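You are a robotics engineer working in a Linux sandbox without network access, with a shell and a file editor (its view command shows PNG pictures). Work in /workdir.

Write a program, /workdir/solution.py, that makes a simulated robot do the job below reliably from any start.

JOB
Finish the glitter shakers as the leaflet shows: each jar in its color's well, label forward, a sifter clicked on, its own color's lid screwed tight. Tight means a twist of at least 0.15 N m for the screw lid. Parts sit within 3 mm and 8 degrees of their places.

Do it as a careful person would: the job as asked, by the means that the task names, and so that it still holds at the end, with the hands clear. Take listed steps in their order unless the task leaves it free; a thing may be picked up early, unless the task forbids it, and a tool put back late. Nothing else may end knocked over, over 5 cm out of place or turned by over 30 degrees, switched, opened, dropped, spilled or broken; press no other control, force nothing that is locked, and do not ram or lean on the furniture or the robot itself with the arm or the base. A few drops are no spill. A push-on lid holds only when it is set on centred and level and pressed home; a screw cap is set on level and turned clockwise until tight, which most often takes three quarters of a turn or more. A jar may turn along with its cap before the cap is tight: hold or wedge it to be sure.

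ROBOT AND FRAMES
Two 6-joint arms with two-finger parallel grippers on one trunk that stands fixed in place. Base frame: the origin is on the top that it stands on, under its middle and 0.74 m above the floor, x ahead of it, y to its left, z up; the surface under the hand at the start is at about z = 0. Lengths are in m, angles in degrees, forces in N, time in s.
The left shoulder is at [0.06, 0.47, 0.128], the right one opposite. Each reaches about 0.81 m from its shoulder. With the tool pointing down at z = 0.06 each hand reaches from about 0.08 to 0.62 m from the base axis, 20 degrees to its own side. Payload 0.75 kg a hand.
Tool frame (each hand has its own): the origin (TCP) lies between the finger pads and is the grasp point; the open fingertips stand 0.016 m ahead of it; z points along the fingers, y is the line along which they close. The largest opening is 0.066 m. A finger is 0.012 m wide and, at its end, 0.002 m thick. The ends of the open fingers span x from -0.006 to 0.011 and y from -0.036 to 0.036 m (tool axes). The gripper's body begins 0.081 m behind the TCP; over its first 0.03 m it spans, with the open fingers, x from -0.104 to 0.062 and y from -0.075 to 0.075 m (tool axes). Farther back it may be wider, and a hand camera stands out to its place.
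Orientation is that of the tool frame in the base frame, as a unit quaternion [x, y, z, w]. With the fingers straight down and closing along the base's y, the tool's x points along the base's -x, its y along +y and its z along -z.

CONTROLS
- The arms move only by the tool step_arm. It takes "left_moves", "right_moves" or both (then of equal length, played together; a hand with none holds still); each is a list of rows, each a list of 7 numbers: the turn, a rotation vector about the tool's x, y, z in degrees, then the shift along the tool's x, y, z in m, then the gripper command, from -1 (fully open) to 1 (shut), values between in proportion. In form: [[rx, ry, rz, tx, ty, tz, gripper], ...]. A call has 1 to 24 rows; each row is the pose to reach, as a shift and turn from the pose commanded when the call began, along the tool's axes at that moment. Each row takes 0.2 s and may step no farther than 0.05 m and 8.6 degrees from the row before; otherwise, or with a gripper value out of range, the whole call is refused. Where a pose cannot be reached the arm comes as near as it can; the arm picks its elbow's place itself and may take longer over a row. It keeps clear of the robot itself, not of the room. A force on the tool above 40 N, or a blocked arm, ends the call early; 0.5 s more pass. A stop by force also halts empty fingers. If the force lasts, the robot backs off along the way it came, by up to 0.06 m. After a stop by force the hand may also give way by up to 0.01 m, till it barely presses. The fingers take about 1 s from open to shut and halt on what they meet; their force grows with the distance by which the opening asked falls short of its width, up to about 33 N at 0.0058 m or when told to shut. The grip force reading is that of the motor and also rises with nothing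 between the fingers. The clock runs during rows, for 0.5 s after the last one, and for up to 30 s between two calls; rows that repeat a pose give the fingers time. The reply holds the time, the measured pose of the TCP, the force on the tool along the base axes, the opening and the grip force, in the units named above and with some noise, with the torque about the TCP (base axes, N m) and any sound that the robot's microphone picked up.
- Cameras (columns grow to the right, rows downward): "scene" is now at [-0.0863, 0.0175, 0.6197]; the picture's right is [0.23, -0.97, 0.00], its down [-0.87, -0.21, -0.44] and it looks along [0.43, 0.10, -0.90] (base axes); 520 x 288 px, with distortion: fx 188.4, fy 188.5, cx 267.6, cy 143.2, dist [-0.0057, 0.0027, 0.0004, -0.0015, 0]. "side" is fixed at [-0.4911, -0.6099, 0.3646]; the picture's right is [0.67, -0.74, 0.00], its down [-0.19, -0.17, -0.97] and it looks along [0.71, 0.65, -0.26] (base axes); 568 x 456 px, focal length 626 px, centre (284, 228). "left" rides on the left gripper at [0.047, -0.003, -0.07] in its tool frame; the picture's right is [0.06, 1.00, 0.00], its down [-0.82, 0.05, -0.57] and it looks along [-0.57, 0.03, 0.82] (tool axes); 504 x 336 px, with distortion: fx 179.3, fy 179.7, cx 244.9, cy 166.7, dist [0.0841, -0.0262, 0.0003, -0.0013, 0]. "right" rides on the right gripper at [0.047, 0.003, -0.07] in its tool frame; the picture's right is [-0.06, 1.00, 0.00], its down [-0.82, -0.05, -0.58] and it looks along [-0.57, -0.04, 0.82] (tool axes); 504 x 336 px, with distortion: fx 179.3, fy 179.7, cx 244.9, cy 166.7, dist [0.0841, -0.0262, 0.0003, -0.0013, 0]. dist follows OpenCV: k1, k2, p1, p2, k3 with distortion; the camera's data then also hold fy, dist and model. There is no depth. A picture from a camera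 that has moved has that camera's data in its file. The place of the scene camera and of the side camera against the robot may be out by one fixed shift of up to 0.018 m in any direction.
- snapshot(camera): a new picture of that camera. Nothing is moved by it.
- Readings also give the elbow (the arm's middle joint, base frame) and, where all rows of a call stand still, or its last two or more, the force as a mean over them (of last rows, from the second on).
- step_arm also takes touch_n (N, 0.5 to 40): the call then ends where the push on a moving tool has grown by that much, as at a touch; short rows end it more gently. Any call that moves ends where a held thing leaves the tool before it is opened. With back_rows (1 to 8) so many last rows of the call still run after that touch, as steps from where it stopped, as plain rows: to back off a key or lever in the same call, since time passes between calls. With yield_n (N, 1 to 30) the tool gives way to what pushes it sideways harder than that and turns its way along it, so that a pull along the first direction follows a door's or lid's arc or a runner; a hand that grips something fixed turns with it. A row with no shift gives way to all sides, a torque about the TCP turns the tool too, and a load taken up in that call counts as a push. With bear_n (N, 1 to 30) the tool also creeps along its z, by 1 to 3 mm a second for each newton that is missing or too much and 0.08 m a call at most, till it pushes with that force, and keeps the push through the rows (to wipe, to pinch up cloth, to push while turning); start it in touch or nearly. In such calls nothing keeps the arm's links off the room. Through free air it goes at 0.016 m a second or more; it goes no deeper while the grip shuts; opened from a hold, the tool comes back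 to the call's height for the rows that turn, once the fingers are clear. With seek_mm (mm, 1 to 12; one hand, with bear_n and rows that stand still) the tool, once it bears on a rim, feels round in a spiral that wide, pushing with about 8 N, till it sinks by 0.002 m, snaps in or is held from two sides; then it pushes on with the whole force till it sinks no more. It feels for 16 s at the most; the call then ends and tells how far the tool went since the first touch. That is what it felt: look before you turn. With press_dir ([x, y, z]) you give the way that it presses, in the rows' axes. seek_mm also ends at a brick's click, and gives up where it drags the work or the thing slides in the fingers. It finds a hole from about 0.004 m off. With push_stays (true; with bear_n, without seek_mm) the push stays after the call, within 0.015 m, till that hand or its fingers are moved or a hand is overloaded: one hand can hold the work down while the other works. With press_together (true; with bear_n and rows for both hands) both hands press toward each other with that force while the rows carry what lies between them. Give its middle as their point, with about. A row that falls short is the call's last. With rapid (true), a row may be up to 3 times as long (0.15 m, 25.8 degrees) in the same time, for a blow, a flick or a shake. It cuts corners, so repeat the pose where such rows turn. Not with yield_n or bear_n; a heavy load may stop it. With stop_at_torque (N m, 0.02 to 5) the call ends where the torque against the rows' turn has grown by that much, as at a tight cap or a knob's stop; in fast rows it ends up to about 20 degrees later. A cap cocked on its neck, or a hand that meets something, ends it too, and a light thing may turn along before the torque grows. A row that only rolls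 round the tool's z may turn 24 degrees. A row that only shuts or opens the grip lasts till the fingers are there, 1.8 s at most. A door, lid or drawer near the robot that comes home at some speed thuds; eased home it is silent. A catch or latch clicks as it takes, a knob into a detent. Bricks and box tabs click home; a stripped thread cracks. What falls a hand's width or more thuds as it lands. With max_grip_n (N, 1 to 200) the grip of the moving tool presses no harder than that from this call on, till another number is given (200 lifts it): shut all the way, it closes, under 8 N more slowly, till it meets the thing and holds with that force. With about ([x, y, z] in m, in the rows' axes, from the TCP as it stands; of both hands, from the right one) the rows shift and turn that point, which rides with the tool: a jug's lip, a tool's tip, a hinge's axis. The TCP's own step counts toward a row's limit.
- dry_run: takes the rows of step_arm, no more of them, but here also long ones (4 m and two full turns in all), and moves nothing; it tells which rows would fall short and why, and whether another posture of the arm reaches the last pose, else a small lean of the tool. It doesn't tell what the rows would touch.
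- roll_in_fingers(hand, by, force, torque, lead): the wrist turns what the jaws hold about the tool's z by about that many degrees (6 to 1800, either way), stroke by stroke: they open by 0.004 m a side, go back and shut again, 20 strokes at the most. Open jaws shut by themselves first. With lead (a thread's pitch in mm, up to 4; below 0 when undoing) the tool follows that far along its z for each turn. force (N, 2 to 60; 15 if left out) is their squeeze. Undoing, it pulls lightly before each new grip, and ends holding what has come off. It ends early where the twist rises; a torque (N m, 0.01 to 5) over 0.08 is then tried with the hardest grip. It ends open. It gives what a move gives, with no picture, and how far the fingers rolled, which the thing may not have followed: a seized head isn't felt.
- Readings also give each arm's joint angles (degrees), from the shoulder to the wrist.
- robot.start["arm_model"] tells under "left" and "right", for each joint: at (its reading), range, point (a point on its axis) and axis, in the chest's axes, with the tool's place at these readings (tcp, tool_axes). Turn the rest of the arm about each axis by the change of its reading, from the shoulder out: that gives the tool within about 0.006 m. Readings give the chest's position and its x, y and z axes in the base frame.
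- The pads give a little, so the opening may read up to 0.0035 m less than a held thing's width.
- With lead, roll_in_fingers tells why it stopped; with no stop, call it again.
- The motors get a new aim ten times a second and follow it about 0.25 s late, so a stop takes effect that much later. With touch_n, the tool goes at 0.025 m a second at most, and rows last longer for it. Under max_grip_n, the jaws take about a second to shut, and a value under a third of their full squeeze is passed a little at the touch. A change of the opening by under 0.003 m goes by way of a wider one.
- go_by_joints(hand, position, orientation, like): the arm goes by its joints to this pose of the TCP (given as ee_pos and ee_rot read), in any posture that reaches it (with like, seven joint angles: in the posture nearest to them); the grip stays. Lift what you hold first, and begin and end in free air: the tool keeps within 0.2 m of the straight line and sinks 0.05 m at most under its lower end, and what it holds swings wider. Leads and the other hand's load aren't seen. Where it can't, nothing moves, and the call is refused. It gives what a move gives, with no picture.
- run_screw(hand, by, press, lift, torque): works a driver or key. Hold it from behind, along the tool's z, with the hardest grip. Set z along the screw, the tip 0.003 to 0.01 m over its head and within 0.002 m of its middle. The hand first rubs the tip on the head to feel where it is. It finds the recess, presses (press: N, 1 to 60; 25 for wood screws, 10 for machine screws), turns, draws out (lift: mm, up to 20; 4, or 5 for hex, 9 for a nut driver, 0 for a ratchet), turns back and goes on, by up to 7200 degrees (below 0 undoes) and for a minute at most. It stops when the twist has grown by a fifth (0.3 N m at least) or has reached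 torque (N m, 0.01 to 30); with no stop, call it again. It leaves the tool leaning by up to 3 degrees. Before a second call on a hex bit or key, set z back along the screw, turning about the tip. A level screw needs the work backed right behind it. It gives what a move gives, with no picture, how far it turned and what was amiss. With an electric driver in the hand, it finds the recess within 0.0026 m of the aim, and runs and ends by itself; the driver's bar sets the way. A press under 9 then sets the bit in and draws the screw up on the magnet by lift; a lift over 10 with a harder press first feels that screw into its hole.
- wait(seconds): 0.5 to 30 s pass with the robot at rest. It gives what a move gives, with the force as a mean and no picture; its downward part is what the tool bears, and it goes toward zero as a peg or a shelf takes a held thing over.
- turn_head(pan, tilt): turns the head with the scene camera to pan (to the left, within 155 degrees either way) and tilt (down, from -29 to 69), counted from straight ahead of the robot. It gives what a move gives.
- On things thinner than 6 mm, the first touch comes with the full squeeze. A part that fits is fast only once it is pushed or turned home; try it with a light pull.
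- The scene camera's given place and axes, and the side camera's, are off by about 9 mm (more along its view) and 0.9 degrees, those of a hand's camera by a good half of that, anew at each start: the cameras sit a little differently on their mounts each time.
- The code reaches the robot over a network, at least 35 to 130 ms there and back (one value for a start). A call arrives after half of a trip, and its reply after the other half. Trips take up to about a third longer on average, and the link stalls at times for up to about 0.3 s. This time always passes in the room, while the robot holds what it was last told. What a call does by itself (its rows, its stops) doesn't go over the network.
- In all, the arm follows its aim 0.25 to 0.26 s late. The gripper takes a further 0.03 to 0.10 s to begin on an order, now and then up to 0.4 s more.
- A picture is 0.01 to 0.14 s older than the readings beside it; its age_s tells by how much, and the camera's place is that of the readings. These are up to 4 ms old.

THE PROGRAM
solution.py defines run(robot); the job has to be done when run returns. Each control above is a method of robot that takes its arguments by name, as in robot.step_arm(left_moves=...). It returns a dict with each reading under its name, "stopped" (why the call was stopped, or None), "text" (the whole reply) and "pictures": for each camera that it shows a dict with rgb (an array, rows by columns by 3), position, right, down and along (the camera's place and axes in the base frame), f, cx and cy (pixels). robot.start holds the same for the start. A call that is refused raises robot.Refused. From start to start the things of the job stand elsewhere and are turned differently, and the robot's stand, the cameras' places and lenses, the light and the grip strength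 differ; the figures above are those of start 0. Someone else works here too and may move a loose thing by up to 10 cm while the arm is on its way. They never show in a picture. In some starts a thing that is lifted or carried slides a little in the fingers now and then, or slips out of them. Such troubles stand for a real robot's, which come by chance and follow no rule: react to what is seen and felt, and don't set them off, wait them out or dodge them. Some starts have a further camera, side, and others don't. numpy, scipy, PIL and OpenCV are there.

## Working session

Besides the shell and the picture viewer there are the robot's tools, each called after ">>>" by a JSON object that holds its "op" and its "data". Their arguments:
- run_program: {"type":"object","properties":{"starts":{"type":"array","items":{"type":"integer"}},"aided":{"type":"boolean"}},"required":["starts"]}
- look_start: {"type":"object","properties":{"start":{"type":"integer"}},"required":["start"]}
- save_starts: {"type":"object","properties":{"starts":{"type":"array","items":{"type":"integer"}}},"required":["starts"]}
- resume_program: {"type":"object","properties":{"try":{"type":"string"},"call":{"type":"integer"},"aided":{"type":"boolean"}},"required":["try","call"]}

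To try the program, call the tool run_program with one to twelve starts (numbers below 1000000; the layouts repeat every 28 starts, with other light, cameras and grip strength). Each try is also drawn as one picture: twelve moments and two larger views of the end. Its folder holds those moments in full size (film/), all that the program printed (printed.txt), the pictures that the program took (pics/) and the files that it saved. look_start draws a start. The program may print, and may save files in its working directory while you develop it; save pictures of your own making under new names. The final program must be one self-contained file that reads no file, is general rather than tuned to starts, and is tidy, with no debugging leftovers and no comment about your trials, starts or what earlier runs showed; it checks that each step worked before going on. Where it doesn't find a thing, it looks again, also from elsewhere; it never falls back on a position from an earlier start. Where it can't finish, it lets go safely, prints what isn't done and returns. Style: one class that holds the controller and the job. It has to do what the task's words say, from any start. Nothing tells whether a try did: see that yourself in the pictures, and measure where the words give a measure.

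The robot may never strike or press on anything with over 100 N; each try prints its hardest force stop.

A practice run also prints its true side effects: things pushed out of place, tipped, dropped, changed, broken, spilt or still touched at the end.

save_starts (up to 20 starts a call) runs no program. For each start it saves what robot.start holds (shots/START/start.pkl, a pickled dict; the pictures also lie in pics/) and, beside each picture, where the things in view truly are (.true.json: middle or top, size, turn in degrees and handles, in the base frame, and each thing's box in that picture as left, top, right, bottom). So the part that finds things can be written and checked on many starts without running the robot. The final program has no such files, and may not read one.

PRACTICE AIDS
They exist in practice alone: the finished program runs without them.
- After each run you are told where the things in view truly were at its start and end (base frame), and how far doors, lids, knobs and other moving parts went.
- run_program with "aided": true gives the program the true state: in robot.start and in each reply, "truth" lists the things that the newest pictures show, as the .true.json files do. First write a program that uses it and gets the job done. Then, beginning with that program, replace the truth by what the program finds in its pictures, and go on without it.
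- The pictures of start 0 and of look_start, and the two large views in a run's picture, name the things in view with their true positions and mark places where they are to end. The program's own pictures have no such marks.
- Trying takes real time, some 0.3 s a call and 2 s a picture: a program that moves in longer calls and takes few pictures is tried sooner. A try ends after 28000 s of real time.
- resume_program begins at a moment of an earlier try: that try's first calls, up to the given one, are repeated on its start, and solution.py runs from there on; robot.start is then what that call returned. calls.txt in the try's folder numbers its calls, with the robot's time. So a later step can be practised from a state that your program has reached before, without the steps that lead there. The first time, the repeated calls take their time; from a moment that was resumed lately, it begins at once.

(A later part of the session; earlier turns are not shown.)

```bash
cd /workdir && ls && wc -l parts/*
```

```text
dev
parts
pics
runs
shots
solution.py
start0
tmp
   93 parts/p0_head.py
  244 parts/p1_geom.py
  255 parts/p2_vision.py
  113 parts/p3_find.py
  376 parts/p4_core.py
  188 parts/p5_survey.py
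  171 parts/p6_plan.py
  109 parts/p7_look.py
  187 parts/p8_steps.py
  124 parts/p9_job.py
 1860 total
```

```bash
cd /workdir && cat parts/p0* parts/p1* parts/p2*
```

```text
"""Finish the glitter shakers: jars into their wells, sifters clicked on, lids screwed tight.

The arms' readings and the cameras' mounts are a few millimetres and degrees off, so every
picture also calibrates the robot: the outlines of known things are fitted to it, and one least
squares problem ties all these sightings, the places of the things and the robot's errors together.
Moves are planned against a model of the table and driven with the joints' friction allowed for.
"""
from collections import Counter
from itertools import product
from types import SimpleNamespace as Record

import cv2
import numpy as np
from scipy.optimize import linear_sum_assignment
from scipy.spatial.transform import Rotation

DEG = np.pi / 180
UP = np.array([0.0, 0.0, 1.0])
HANDS = ("left", "right")
SIDE = {"left": 1, "right": -1}

# The arms. Joints: swing, shoulder, elbow, forearm roll, wrist pitch, wrist roll.
SHOULDER = {hand: np.array([0.06, 0.47 * SIDE[hand], 0.128]) for hand in HANDS}
LINKS = np.array([[0, 0, 0], [0.0595, 0, 0.3], [0, 0, 0.3], [0, 0, 0], [0, 0, 0], [0, 0, 0.2]])
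JOINT_AXES = (2, 1, 1, 2, 1, 2)
JOINT_LOW = np.array([-170, -100, 23, -170, 10, -167]) * DEG
JOINT_HIGH = np.array([170, 67, 172, 170, 122, 167]) * DEG
OPEN = 0.066
TIP = 0.016

# How far off each arm may be: joint zeros, sag of shoulder and elbow, base, camera place and turn.
ARM_DOUBT = np.r_[np.array([0.6, 0.6, 0.6, 2, 0.8, 3, 0.3, 0.3]) * DEG, [0.003] * 3, [0.005] * 3, [0.6 * DEG] * 3]
SCENE_DOUBT = np.r_[[0.01] * 3, [1 * DEG] * 3]
ERRORS_OF = {"left": slice(0, 17), "right": slice(17, 34), "scene": slice(34, 40)}

# The things. Each has its origin in the middle of its foot; labels face along its -y. The wells
# follow the caddy's x in the leaflet's order of colours.
COLOURS = ("pink", "white", "green", "purple")
KINDS = ("jar", "sifter", "lid")
UPRIGHT, ON_SIDE, UPSIDE_DOWN = 0, 1, 2
CADDY = np.array([0.15, 0.042, 0.038])
WELL_HALF = 0.0219
WELL_PITCH = 0.072
WELL_FLOOR = 0.01
WELL_DEPTH = CADDY[2] - WELL_FLOOR
JAR_HALF = 0.0202
JAR_SHOULDER = 0.070
NECK_RADIUS = 0.019
HEIGHT = {"jar": 0.087, "sifter": 0.0098, "lid": 0.021}
RADIUS = {"jar": 0.0149, "sifter": 0.0179, "lid": 0.0215}
SEAT_HEIGHT = {"jar": 0.0, "sifter": 0.079, "lid": 0.071}
SHEET = np.array([[0.21, -0.094, 0.003], [0.21, 0.05, 0.265]])
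TRAYS = ((0.1, 0.145), (0.1, 0.1))
TRAY_FLOOR = 0.004
TRAY_RIM = 0.01

# The twist at which a lid is left, well over the 0.15 N m asked for, the least turn that its
# thread takes, and how far it sinks for each radian.
TIGHT = 0.25
LEAST_TURN = 200 * DEG
LEAD = 0.003 / (2 * np.pi)

# How they look: tints against the table's, a label's tint against its jar's, the heights of its three
# lines of print and of the gaps round them, and the least merit with which an outline has to fit.
TINT = {"pink": [0.47, 0.17], "white": [0.1, 0.02], "green": [-0.35, -0.13], "purple": [0.3, 0.45]}
LABEL_TINT = {"pink": [-0.3, -0.22], "white": [0.045, -0.078], "green": [0.4, 0.0], "purple": [-0.08, -0.4]}
PRINT_HEIGHTS = np.array([32.5, 37.5, 42.5, 47, 51, 54.5, 58.5]) / 1000
LEAST_MERIT = {"jar": 0.35, "sifter": 0.54, "lid": 0.54}

# How each kind of part is held: its width, what the fingers read on it, the point of the tool that
# lies on its axis, that point's height over its foot (and a higher one, to clear a rim), and how far
# over its grip the hand takes a look.
WIDTH = {"jar": 2 * JAR_HALF, "sifter": 2 * RADIUS["sifter"], "lid": 2 * RADIUS["lid"]}
GRIPPED = {"jar": 0.0403, "sifter": 0.0345, "lid": 0.0411}
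GRIP_POINT = {"jar": [0.002, 0, 0.004], "sifter": [0.004, 0, TIP], "lid": [0.001, 0, TIP]}
GRIP_HEIGHTS = {"jar": [0.054], "sifter": [0.0025, 0.007], "lid": [0.005, 0.011]}
HOVER = {"jar": 0.06, "sifter": 0.035, "lid": 0.04}

# How far the fingers may lean from a part's axis when it stands, lies or is upside down, and the
# shift from a part's seat at which the hand's camera sees that seat past the part.
PITCHES = ((0, 10, 18, 26, 34, -12, -24, -32), (35, 42, 48, 55, -35, -42, -48, -55), (132, 138, -132, -138))
PEEK = {"jar": [-0.03, 0, -0.1], "sifter": [-0.03, 0, -0.05], "lid": [-0.03, 0, -0.05]}

# Where a part is tried, in the tool's axes from where it seems to belong, until it goes home.
RETRIES = np.array([[0, 0, 0], [0, 0, 0], [2, 0, 0], [-2, 0, 0], [0, 2, 0], [0, -2, 0]]) / 1000

# Views of the table for each hand: degrees inward round its shoulder, radius, degrees of wrist turn.
PARKED = (-70, 0.3, 0)
SWEEP = ((-18, 0.34, 90), (3, 0.34, 90), (25, 0.34, 90), (50, 0.34, 90), (72, 0.34, 90), (76, 0.38, 0),
         (80, 0.35, -90), (55, 0.36, -90), (50, 0.43, 0), (30, 0.36, -90), (22, 0.43, 0), (5, 0.36, -90))
TABLE = np.array([[-0.1, -0.64], [0.74, 0.66]])


# ---------------------------------------------------------------------------------------------
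# Geometry and kinematics


def turn(axis, angle):
    """Rotation matrices about the x, y or z axis (0, 1, 2), for one angle or an array of them."""
    angle = np.asarray(angle, float)
    i, j = (axis + 1) % 3, (axis + 2) % 3
    out = np.zeros(angle.shape + (3, 3))
    out[..., axis, axis] = 1
    out[..., i, i] = out[..., j, j] = np.cos(angle)
    out[..., j, i] = np.sin(angle)
    out[..., i, j] = -np.sin(angle)
    return out


def rotation(vector):
    return Rotation.from_rotvec(vector).as_matrix()


def rotation_vector(matrix):
    return Rotation.from_matrix(matrix).as_rotvec()


def transposed(matrix):
    return np.swapaxes(matrix, -1, -2)


def apply(matrix, vector):
    return (matrix @ np.asarray(vector, float)[..., None])[..., 0]


def norm(vector):
    return np.linalg.norm(vector, axis=-1)


def wrap(angle, period=2 * np.pi):
    return (angle + period / 2) % period - period / 2


def heading(angle):
    return np.stack([np.cos(angle), np.sin(angle), np.zeros_like(angle)], -1)


def bearing(vector):
    return np.arctan2(vector[..., 1], vector[..., 0])


def downward(yaw, pitch=0.0):
    """Tool axes with the fingers down and the camera looking along yaw; pitch leans them that way."""
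    return turn(2, yaw) @ turn(1, np.pi - np.asarray(pitch))


def yaw_of(tool):
    return wrap(bearing(tool[..., 1]) - np.pi / 2)


def forward(joints):
    """Place and axes of the tool, and a point and the axis of each joint, from the shoulder."""
    axes, place = np.eye(3), np.zeros(joints.shape[:-1] + (3,))
    points, lines = [], []
    for k, axis in enumerate(JOINT_AXES):
        axes = axes @ turn(axis, joints[..., k])
        points.append(place)
        lines.append(axes[..., axis])
        place = place + axes @ LINKS[k]
    return place, axes, np.stack(points, -2), np.stack(lines, -2)


def inverse(place, axes):
    """Joint angles, elbow up, for a tool pose given from the shoulder."""
    wrist = place - apply(axes, LINKS[5])
    upper, fore = norm(LINKS[1]), norm(LINKS[2])
    crank = np.arctan2(LINKS[1, 0], LINKS[1, 2])
    bend = np.arccos(np.clip((norm(wrist) ** 2 - upper**2 - fore**2) / (2 * upper * fore), -1, 1))
    lean = np.arctan2(norm(wrist[..., :2]), wrist[..., 2])
    shoulder = lean - crank - np.arctan2(fore * np.sin(bend), upper + fore * np.cos(bend))
    rest = transposed(turn(2, bearing(wrist)) @ turn(1, shoulder + bend + crank)) @ axes
    return np.stack([bearing(wrist), shoulder, bend + crank, bearing(rest[..., 2]),
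                     np.arccos(np.clip(rest[..., 2, 2], -1, 1)), np.arctan2(rest[..., 2, 1], -rest[..., 2, 0])], -1)


def levers(joints):
    """How far the arm's weight hangs out from the shoulder and from the elbow, each up to about 1."""
    elbow = np.sin(joints[..., 1] + joints[..., 2])
    return np.stack([0.6 * np.sin(joints[..., 1] + 0.2) + 0.45 * elbow, elbow], -1)


def joint_errors(joints, errors):
    out = np.zeros_like(joints) + errors[:6]
    out[..., 1:3] += levers(joints) * errors[6:8]
    return out


def route(start, goal, centre, step):
    """Poses from one to another, swinging round the shoulder, so the wrist never rolls past its end."""
    ends = []
    for place, axes in (start, goal):
        out, yaw = place - centre, yaw_of(axes)
        ends.append(np.r_[bearing(out), norm(out[:2]), out[2], wrap(yaw - bearing(out)),
                          rotation_vector(downward(yaw).T @ axes)])
    change = ends[1] - ends[0]
    length = norm([change[0] * max(ends[0][1], ends[1][1]), change[1], change[2]])
    angle = norm([change[0] + change[3], *change[4:]])
    count = int(np.ceil(max(length / step, angle / min(7 * DEG, step * 5), 1)))
    way = ends[0] + change * np.arange(1, count + 1)[:, None] / count
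    places = centre + heading(way[:, 0]) * way[:, 1:2] + UP * way[:, 2:3]
    return places, downward(way[:, 0] + way[:, 3]) @ rotation(way[:, 4:])


def station(hand, inward, radius, wrist, height):
    """A pose over the table, fingers down, given in degrees round that hand's shoulder."""
    toward = -SIDE[hand] * inward * DEG
    return SHOULDER[hand] * [1, 1, 0] + heading(toward) * radius + UP * height, downward(toward - SIDE[hand] * wrist * DEG)


def upright(yaw, tip=UPRIGHT):
    """A thing's axes: tipped by quarter turns toward its x, then turned by its yaw."""
    return turn(2, yaw) @ turn(1, tip * np.pi / 2)


def hold_for(kind, tool, height):
    """A part's place and axes in the frame of a tool with these axes that grips it at that height."""
    return GRIP_POINT[kind] - height * tool[2], tool.T


def tool_for(hold, place, axes):
    """The pose of the tool when the part that it so holds has that place and those axes."""
    tool = axes @ transposed(hold[1])
    return place - apply(tool, hold[0]), tool


def solid(centre, axes, half, rounding=0.0):
    """A box whose upright edges are rounded; with no width of its own it is a cylinder."""
    return np.r_[centre, np.ravel(axes), half, rounding]


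def cylinder(foot, radius, height):
    return solid(foot + UP * height / 2, np.eye(3), [0, 0, height / 2], radius)


def rod(start, end, radius):
    along = (end - start) / norm(end - start)
    axes = turn(2, bearing(along)) @ turn(1, np.arccos(along[2]))
    return solid((start + end) / 2, axes, [0, 0, norm(end - start) / 2], radius)


def distance_to(solids, points):
    """Distance from each point to the nearest of the solids, below zero inside one."""
    nearest = np.full(points.shape[:-1], np.inf)
    for body in solids:
        out = np.abs((points - body[:3]) @ body[3:12].reshape(3, 3)) - body[12:15]
        x, y, z = out[..., 0], out[..., 1], out[..., 2]
        side = np.hypot(np.maximum(x, 0), np.maximum(y, 0)) + np.minimum(np.maximum(x, y), 0) - body[15]
        apart = np.hypot(np.maximum(side, 0), np.maximum(z, 0)) + np.minimum(np.maximum(side, z), 0)
        nearest = np.minimum(nearest, apart)
    return nearest


def near(solids, points, reach):
    """Those of the solids that may come within reach of any of the points."""
    low, high = points.reshape(-1, 3).min(0), points.reshape(-1, 3).max(0)
    return [body for body in solids if norm(np.clip(body[:3], low, high) - body[:3]) < norm(body[12:15]) + body[15] + reach]


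def hand_balls(gap):
    """Balls (x, y, z, radius) in the tool frame that cover the fingers, the gripper and its cameras."""
    balls = []
    for side in (-1, 1):
        for rise in (0.0015, 0.008, 0.016, 0.027, 0.042, 0.06, 0.08):
            taper = min(rise, 0.06)
            radius = 0.0012 + 0.27 * taper
            front, back = 0.0102 + 0.17 * taper - radius, -0.0025 - 0.35 * taper + radius
            for x in np.linspace(back, front, 3 if rise < 0.02 else 2):
                balls.append([x, side * (gap / 2 + radius), TIP - rise, radius])
        balls += [[x, side * y, -0.1, 0.02] for x in (-0.018, 0.018) for y in (0.02, 0.057)]
        balls += [[-0.085, side * 0.01, -0.102, 0.022], [-0.085, side * 0.01, -0.125, 0.024]]
    balls += [[0.05, 0, -0.078, 0.014], [-0.05, 0, -0.125, 0.02], [0, 0, -0.14, 0.04], [0, 0, -0.2, 0.042]]
    return np.array(balls)


def part_balls(kind):
    """Balls that cover a carried part, in its own frame."""
    if kind == "jar":
        return np.array([[x, y, z, 0.007] for x in (-0.0142, 0.0142) for y in (-0.0142, 0.0142)
                         for z in (0.007, 0.025, 0.045, 0.063)] + [[0, 0, 0.072, 0.017]])
    rim = heading(np.arange(8) * np.pi / 4) * (RADIUS[kind] - 0.005)
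    return np.array([[x, y, z, 0.005] for x, y, _ in rim for z in (0.005, HEIGHT[kind] - 0.005)])


def axes_of(thing):
    return upright(thing.yaw, thing.tip)


def middle_of(thing):
    return thing.place + axes_of(thing)[:, 2] * HEIGHT[thing.kind] / 2


def resting(kind, tip, spot, yaw, colour=None):
    """A part that rests with its middle over that spot."""
    part = Record(kind=kind, tip=tip, yaw=yaw, colour=colour, place=np.zeros(3), seat=None)
    rise = WIDTH[kind] / 2 if tip == ON_SIDE else HEIGHT[kind] / 2
    part.place = spot + UP * rise - middle_of(part)
    return part


def part_solids(kind, place, axes, margin=0.0):
    middle, half = place + axes[:, 2] * HEIGHT[kind] / 2, [0, 0, HEIGHT[kind] / 2]
    if kind != "jar":
        return [solid(middle, axes, half, RADIUS[kind] + margin)]
    body = [JAR_HALF - 0.003, JAR_HALF - 0.003, JAR_SHOULDER / 2]
    return [solid(place + axes[:, 2] * body[2], axes, body, 0.003 + margin), solid(middle, axes, half, NECK_RADIUS + margin)]


def solids_of(thing):
    axes = axes_of(thing)
    if thing.kind == "caddy":
        return [solid(thing.place + UP * CADDY[2] / 2, axes, CADDY * [1, 1, 0.5])]
    if thing.kind == "tray":
        x, y = np.array(thing.half) - 0.002
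        rims = [([side * x, 0], [0.002, y]) for side in (-1, 1)] + [([0, side * y], [x, 0.002]) for side in (-1, 1)]
        return [solid(thing.place + axes @ [*at, TRAY_RIM / 2], axes, [*half, TRAY_RIM / 2]) for at, half in rims]
    if thing.kind == "leaflet":
        (half, front, _), rise = SHEET[0], SHEET[1] - SHEET[0]
        sheet = solid(thing.place + axes @ (SHEET.mean(0) * [0, 1, 1]), axes @ turn(0, -np.arctan2(*rise[1:])),
                      [half, 0.003, norm(rise) / 2])
        return [sheet, solid(thing.place, axes, [half, -front, 0.003]),
                solid(thing.place + axes @ [0, 0.05, 0.1], axes, [half, 0.045, 0.1])]
    return part_solids(thing.kind, thing.place, axes)


def footprint(thing):
    return solid(thing.place, axes_of(thing), [*thing.half, 0.05])


def robot_solids():
    """The camera post and the arms' bases."""
    out = [cylinder(np.zeros(3), 0.048, 0.06), rod(np.array([0, 0, 0.05]), np.array([-0.14, 0, 0.6]), 0.025)]
    for shoulder in SHOULDER.values():
        foot = shoulder * [1, 1, 0]
        out += [cylinder(foot, 0.105, 0.01), cylinder(foot, 0.072, 0.08), cylinder(foot, 0.05, 0.17)]
    return out


# ---------------------------------------------------------------------------------------------
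# Pictures and outlines. An outline is an array of points, each with the direction of its edge.


REVERSED = np.array([1, 1, 1, -1, -1, -1])


def make_view(name, picture):
    """A picture with its camera's data and a map of the directions of its edges."""
    rgb = np.asarray(picture["rgb"], np.float32)
    axes = Rotation.from_matrix(np.array([picture["right"], picture["down"], picture["along"]]).T).as_matrix()
    place = np.array(picture["position"], float)
    view = Record(name=name, smooth=cv2.GaussianBlur(rgb, (0, 0), 0.6), place=place, axes=axes,
                  focal=np.array([picture["f"], picture.get("fy", picture["f"])]),
                  centre=np.array([picture["cx"], picture["cy"]]) - 0.25,
                  dist=np.array(picture.get("dist", np.zeros(5)), float), clear=np.ones(rgb.shape[:2], bool))
    view.grain = edge_directions(view.smooth)
    colours = view.smooth[::4, ::4].reshape(-1, 3)
    view.cast = np.median(tint(colours[colours.min(1) > np.percentile(colours.min(1), 70)]), 0)
    return view


def edge_directions(image, faint=0.12):
    """Per pixel, the doubled angle of the colour gradient as a vector: about 1 long on a clear edge."""
    level = np.log(image + 20)
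    across, down = cv2.Sobel(level, cv2.CV_32F, 1, 0), cv2.Sobel(level, cv2.CV_32F, 0, 1)
    xx, xy, yy = (across * across).sum(2), (across * down).sum(2), (down * down).sum(2)
    return np.dstack([xx - yy, 2 * xy]) / (xx + yy + faint)[..., None]


def doubled(normals):
    x, y = normals[..., 0], normals[..., 1]
    return np.stack([x * x - y * y, 2 * x * y], -1)


def project(view, points):
    """Pixels of points in the base frame; those behind the camera or far aside land off the picture."""
    local = (points - view.place) @ view.axes
    depth = np.maximum(local[..., 2], 1e-4)
    x, y = local[..., 0] / depth, local[..., 1] / depth
    k1, k2, p1, p2, k3 = view.dist
    r2 = np.minimum(x * x + y * y, 3.0)
    gain = 1 + r2 * (k1 + r2 * (k2 + r2 * k3))
    bent = np.stack([x * gain + 2 * p1 * x * y + p2 * (r2 + 2 * x * x),
                     y * gain + 2 * p2 * x * y + p1 * (r2 + 2 * y * y)], -1)
    return np.where(local[..., 2:] > 0.005, np.clip(bent * view.focal + view.centre, -3000, 3000), -3000)


def sample(image, pixels):
    """The image's values at pixels (any array of column, row), between pixel centres as well."""
    flat = pixels.reshape(-1, 2).astype(np.float32)
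    padded = np.zeros((len(flat) // 1024 * 1024 + 1024, 2), np.float32)
    padded[:len(flat)] = flat
    out = cv2.remap(image, padded.reshape(-1, 1024, 2), None, cv2.INTER_LINEAR, borderMode=cv2.BORDER_REPLICATE)
    channels = 1 if image.ndim == 2 else image.shape[2]
    return out.reshape(-1, channels)[:len(flat)].reshape(pixels.shape[:-1] + image.shape[2:])


def in_picture(view, pixels):
    rows, columns = view.clear.shape
    u, v = np.round(pixels[..., 0]).astype(int), np.round(pixels[..., 1]).astype(int)
    inside = (u > 2) & (u < columns - 3) & (v > 2) & (v < rows - 3)
    return inside & view.clear[np.clip(v, 0, rows - 1), np.clip(u, 0, columns - 1)]


def hidden(eye, points, solids):
    """Which points have one of the solids between them and the eye."""
    out = np.zeros(points.shape[:-1], bool)
    for body in near(solids, np.vstack([points.reshape(-1, 3), eye]), 0):
        axes = body[3:12].reshape(3, 3)
        start, ray = (points - body[:3]) @ axes, (eye - points) @ axes + 1e-9
        half = body[12:15] + [body[15], body[15], 0]
        low, high = (-half - start) / ray, (half - start) / ray
        enter = np.maximum(np.minimum(low, high).max(-1), 0)
        leave = np.minimum(np.maximum(low, high).min(-1), 1)
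        through = leave > enter + 1e-3
        if not body[12]:
            closest = -(start[..., :2] * ray[..., :2]).sum(-1) / (ray[..., :2] ** 2).sum(-1)
            through &= norm(start[..., :2] + np.clip(closest, enter, leave)[..., None] * ray[..., :2]) < body[15]
        out |= through
    return out


def line(start, end, step, margin=0.08):
    start, end = np.array(start, float), np.array(end, float)
    share = np.linspace(margin, 1 - margin, max(3, int(norm(end - start) / step)))[:, None]
    return np.c_[start + (end - start) * share, np.tile((end - start) / norm(end - start), (len(share), 1))]


def loop(corners, step):
    return np.vstack([line(a, b, step) for a, b in zip(corners, np.roll(corners, -1, 0))])


def rectangle(half_x, half_y, z, step, x=0.0):
    return loop([[x - half_x, -half_y, z], [x + half_x, -half_y, z], [x + half_x, half_y, z], [x - half_x, half_y, z]],
                step)


def ring(radius, z, count=36):
    angles = np.arange(count) * 2 * np.pi / count
    return np.c_[heading(angles) * radius + UP * z, heading(angles + np.pi / 2)]


def well_offset(index):
    return np.array([WELL_PITCH * (index - 1.5), 0, 0])


def jar_body(eye):
    """The silhouette of a jar's body, a box with rounded edges, seen from eye (in the jar's frame)."""
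    fillet, half = 0.003, np.array([JAR_HALF, JAR_HALF, JAR_SHOULDER / 2])
    middle, edges = UP * half[2], []
    for along, first, second in (np.roll(np.eye(3), k, 0) for k in range(3)):
        for a, b in ((first, second), (first, -second), (-first, second), (-first, -second)):
            if ((eye - middle) @ a > half @ first) != ((eye - middle) @ b > half @ second):
                edge = line(middle + (a + b - along) * (half - fillet), middle + (a + b + along) * (half - fillet), 0.005)
                normal = np.cross(along, eye - edge[:, :3])
                sign = np.sign(normal @ (a + b))[:, None]
                edges.append(np.c_[edge[:, :3] + fillet * sign * normal / norm(normal)[:, None], edge[:, 3:] * sign])
    body = np.vstack(edges)
    return body[~hidden(eye, body[:, :3], [cylinder(UP * JAR_SHOULDER, NECK_RADIUS + 0.001, 0.017)])]


def drum(eye, radius, height):
    """The silhouette of a cylinder: an arc of each end, and the two sides that join them."""
    ends = [ring(radius, 0) * REVERSED, ring(radius, height)]
    edges = [end[(end[:, :2] @ eye[:2] > radius**2) != beyond] for end, beyond in zip(ends, (eye[2] < 0, eye[2] > height))]
    for side in (-1, 1) if norm(eye[:2]) > radius else ():
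        foot = radius * heading(bearing(eye) + side * np.arccos(radius / norm(eye[:2])))
        edges.append(line(*[foot, foot + UP * height][::-side], 0.003))
    return np.vstack(edges)


def outline(thing, eye):
    """The edges by which a thing is known, in its own frame, seen from eye in that frame."""
    if thing.kind == "caddy":
        wells = [rectangle(WELL_HALF, WELL_HALF, CADDY[2], 0.006, well_offset(k)[0]) * REVERSED
                 for k in range(4)]
        return np.vstack([rectangle(*CADDY, 0.007)] + wells)
    if thing.kind == "tray":
        edges = rectangle(*thing.half, TRAY_RIM - 0.0005, 0.012)
        edges[np.cross(eye - edges[:, :3], edges[:, 3:])[:, 2] > 0, 2] = 0.003
        return edges
    if thing.kind == "leaflet":
        foot, top = SHEET
        return loop([foot * [-1, 1, 1], foot, top, top * [-1, 1, 1]], 0.012)
    if thing.kind == "jar":
        mouth = ring(RADIUS["jar"], HEIGHT["jar"])
        return np.vstack([mouth[(mouth[:, :2] @ eye[:2] > 0) | (eye[2] > HEIGHT["jar"])], jar_body(eye)])
    if thing.tip == ON_SIDE:
        return drum(eye, RADIUS[thing.kind], HEIGHT[thing.kind])
    if thing.tip == UPSIDE_DOWN:
        return ring(RADIUS[thing.kind], 0) * REVERSED
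    return ring(RADIUS[thing.kind], HEIGHT[thing.kind])


def finger_corners(gap, side, length):
    """A finger's silhouette in the tool frame: up its outer edge, its two tip corners, up its inner edge."""
    outer, inner = np.array([0.0091, 0, 0.0161]), np.array([-0.0009, -0.0002, 0.0156])
    corners = np.array([outer + length * np.array([0.169, 0.54, -1]), outer,
                        inner, inner + length * np.array([-0.365, 0.102, -1])])
    return (corners + [0, gap / 2, 0]) * [1, side, 1]


def finger_outline(gap):
    corners = [finger_corners(gap, side, 0.02)[::side] for side in (-1, 1)]
    return np.vstack([line(a, b, 0.0018, 0.15) for finger in corners for a, b in zip(finger, finger[1:])])


def mask_fingers(view, tool, gap, margin):
    covered = np.zeros(view.clear.shape, np.uint8)
    rows, columns = covered.shape
    for side in (-1, 1):
        shape = project(view, finger_corners(gap, side, 0.05) @ tool[1].T + tool[0])
        inner = shape[3] + 3 * (shape[3] - shape[2])
        border = columns / 2 + side * columns
        shape = np.vstack([[border, shape[0, 1]], shape, inner, [border, 2 * rows]])
        cv2.fillPoly(covered, [np.round(shape).astype(np.int32)], 1)
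    view.clear = cv2.dilate(covered, np.ones((2 * margin + 1,) * 2, np.uint8)) == 0


def drawn(view, edges, place, axes):
    """Where an outline at that pose lies in the picture: its points, pixels and their normals."""
    points = apply(axes[..., None, :, :], edges[:, :3]) + place[..., None, :]
    pixels = project(view, points)
    along = project(view, points + 1e-4 * apply(axes[..., None, :, :], edges[:, 3:])) - pixels
    return points, pixels, along[..., ::-1] * [-1, 1] / (norm(along)[..., None] + 1e-12)


def agreement(view, edges, places, axes, blur):
    """How well the picture's edges follow an outline at each of many poses, from about 0 to 1."""
    grain = cv2.GaussianBlur(view.grain, (0, 0), blur) if blur else view.grain
    _, pixels, normals = drawn(view, edges, places, axes)
    return ((sample(grain, pixels) * doubled(normals)).sum(-1) * in_picture(view, pixels)).mean(-1)


def nearest_edges(view, pixels, normals, reach):
    """Along each normal, the offset of the clearest colour step within reach, and its strength."""
    steps = np.arange(-reach - 1, reach + 1.01, 0.5)
    across = pixels[:, None] + steps[:, None] * normals[:, None]
    along = normals[:, None, ::-1] * [-1, 1]
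    profile = sum(sample(view.smooth, across + k * along) for k in (-1, 0, 1)) / 3
    slope = norm(profile[:, 2:] - profile[:, :-2])
    before, here, after = slope[:, :-2], slope[:, 1:-1], slope[:, 2:]
    merit = np.where((here >= after) & (here > before), np.sqrt(here) * np.exp(-0.5 * (steps[2:-2] / reach) ** 2), 0)
    best = (np.arange(len(pixels)), merit.argmax(1))
    shift = (before - after)[best] / np.minimum((before - 2 * here + after)[best], -1e-6)
    return steps[2:-2][best[1]] + 0.25 * np.clip(shift, -1, 1), np.where(merit[best] > 0, here[best], 0)


def fit_outline(view, edges, place, axes, doubt, reaches=(3, 2, 1.5, 1.5)):
    """Move an outline onto the picture's edges, by about doubt (shift and turn) at most.

    Gives the pose, the share of the outline that found an edge, and what the picture alone says
    about the pose as weights and pull: a further change d costs d.weights.d - 2 pull.d.
    """
    stiffness = np.diag(1 / np.r_[doubt, 0.2] ** 2)
    moved = np.zeros(7)
    for reach in reaches:
        _, pixels, normals = drawn(view, edges, place, axes)
        offsets, strength = nearest_edges(view, pixels, normals, reach)
        targets = pixels + offsets[:, None] * normals
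        trust = in_picture(view, pixels) * strength**2 / (strength**2 + 5**2)
        for _ in range(3):
            points = edges[:, :3] @ axes.T + place
            pixels = project(view, points)
            misses = ((targets - pixels) * normals).sum(1) - moved[6]
            slopes = ((project(view, points + 1e-5 * np.eye(3)[:, None]) - pixels) * normals).sum(2).T / 1e-5
            slopes = np.c_[slopes, np.cross(points - place, slopes), np.ones(len(points))]
            weighted = slopes.T * trust / (1 + (misses / (0.4 * reach)) ** 2) ** 2 / 0.4**2
            weights, pull = weighted @ slopes, weighted @ misses
            step = np.linalg.solve(weights + stiffness, pull - stiffness @ moved)
            place, axes, moved = place + step[:3], rotation(step[3:6]) @ axes, moved + step
    pull = pull - weights @ step
    bloom = weights[:6, 6] / (weights[6, 6] + stiffness[6, 6])
    share = np.mean((np.abs(misses) < 0.8) & (trust > 0.35))
    return Record(place=place, axes=axes, share=share, merit=(share + agreement(view, edges, place, axes, 0)) / 2,
                  weights=weights[:6, :6] - np.outer(bloom, weights[6, :6]),
                  pull=pull[:6] - bloom * (pull[6] - stiffness[6, 6] * moved[6]))


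def best_place(view, edges, place, axes, reach):
    """The place, up to reach aside on the same level, at which an outline fits best."""
    step = max(norm(place - view.place) / view.focal[0], reach / 14)
    steps = step * np.arange(-np.ceil(reach / step), np.ceil(reach / step) + 1)
    shifts = np.stack(np.meshgrid(steps, steps, [0]), -1).reshape(-1, 3)
    merit = agreement(view, edges, place + shifts, axes, 0.7)
    return place + shifts[np.argmax(merit - 0.06 * (norm(shifts) / steps[-1]) ** 2)]


def tint(colours):
    """Red and blue against green, on a log scale: the same in bright and in dim light."""
    level = np.log(colours + 12)
    return level[..., [0, 2]] - level[..., 1:2]
```

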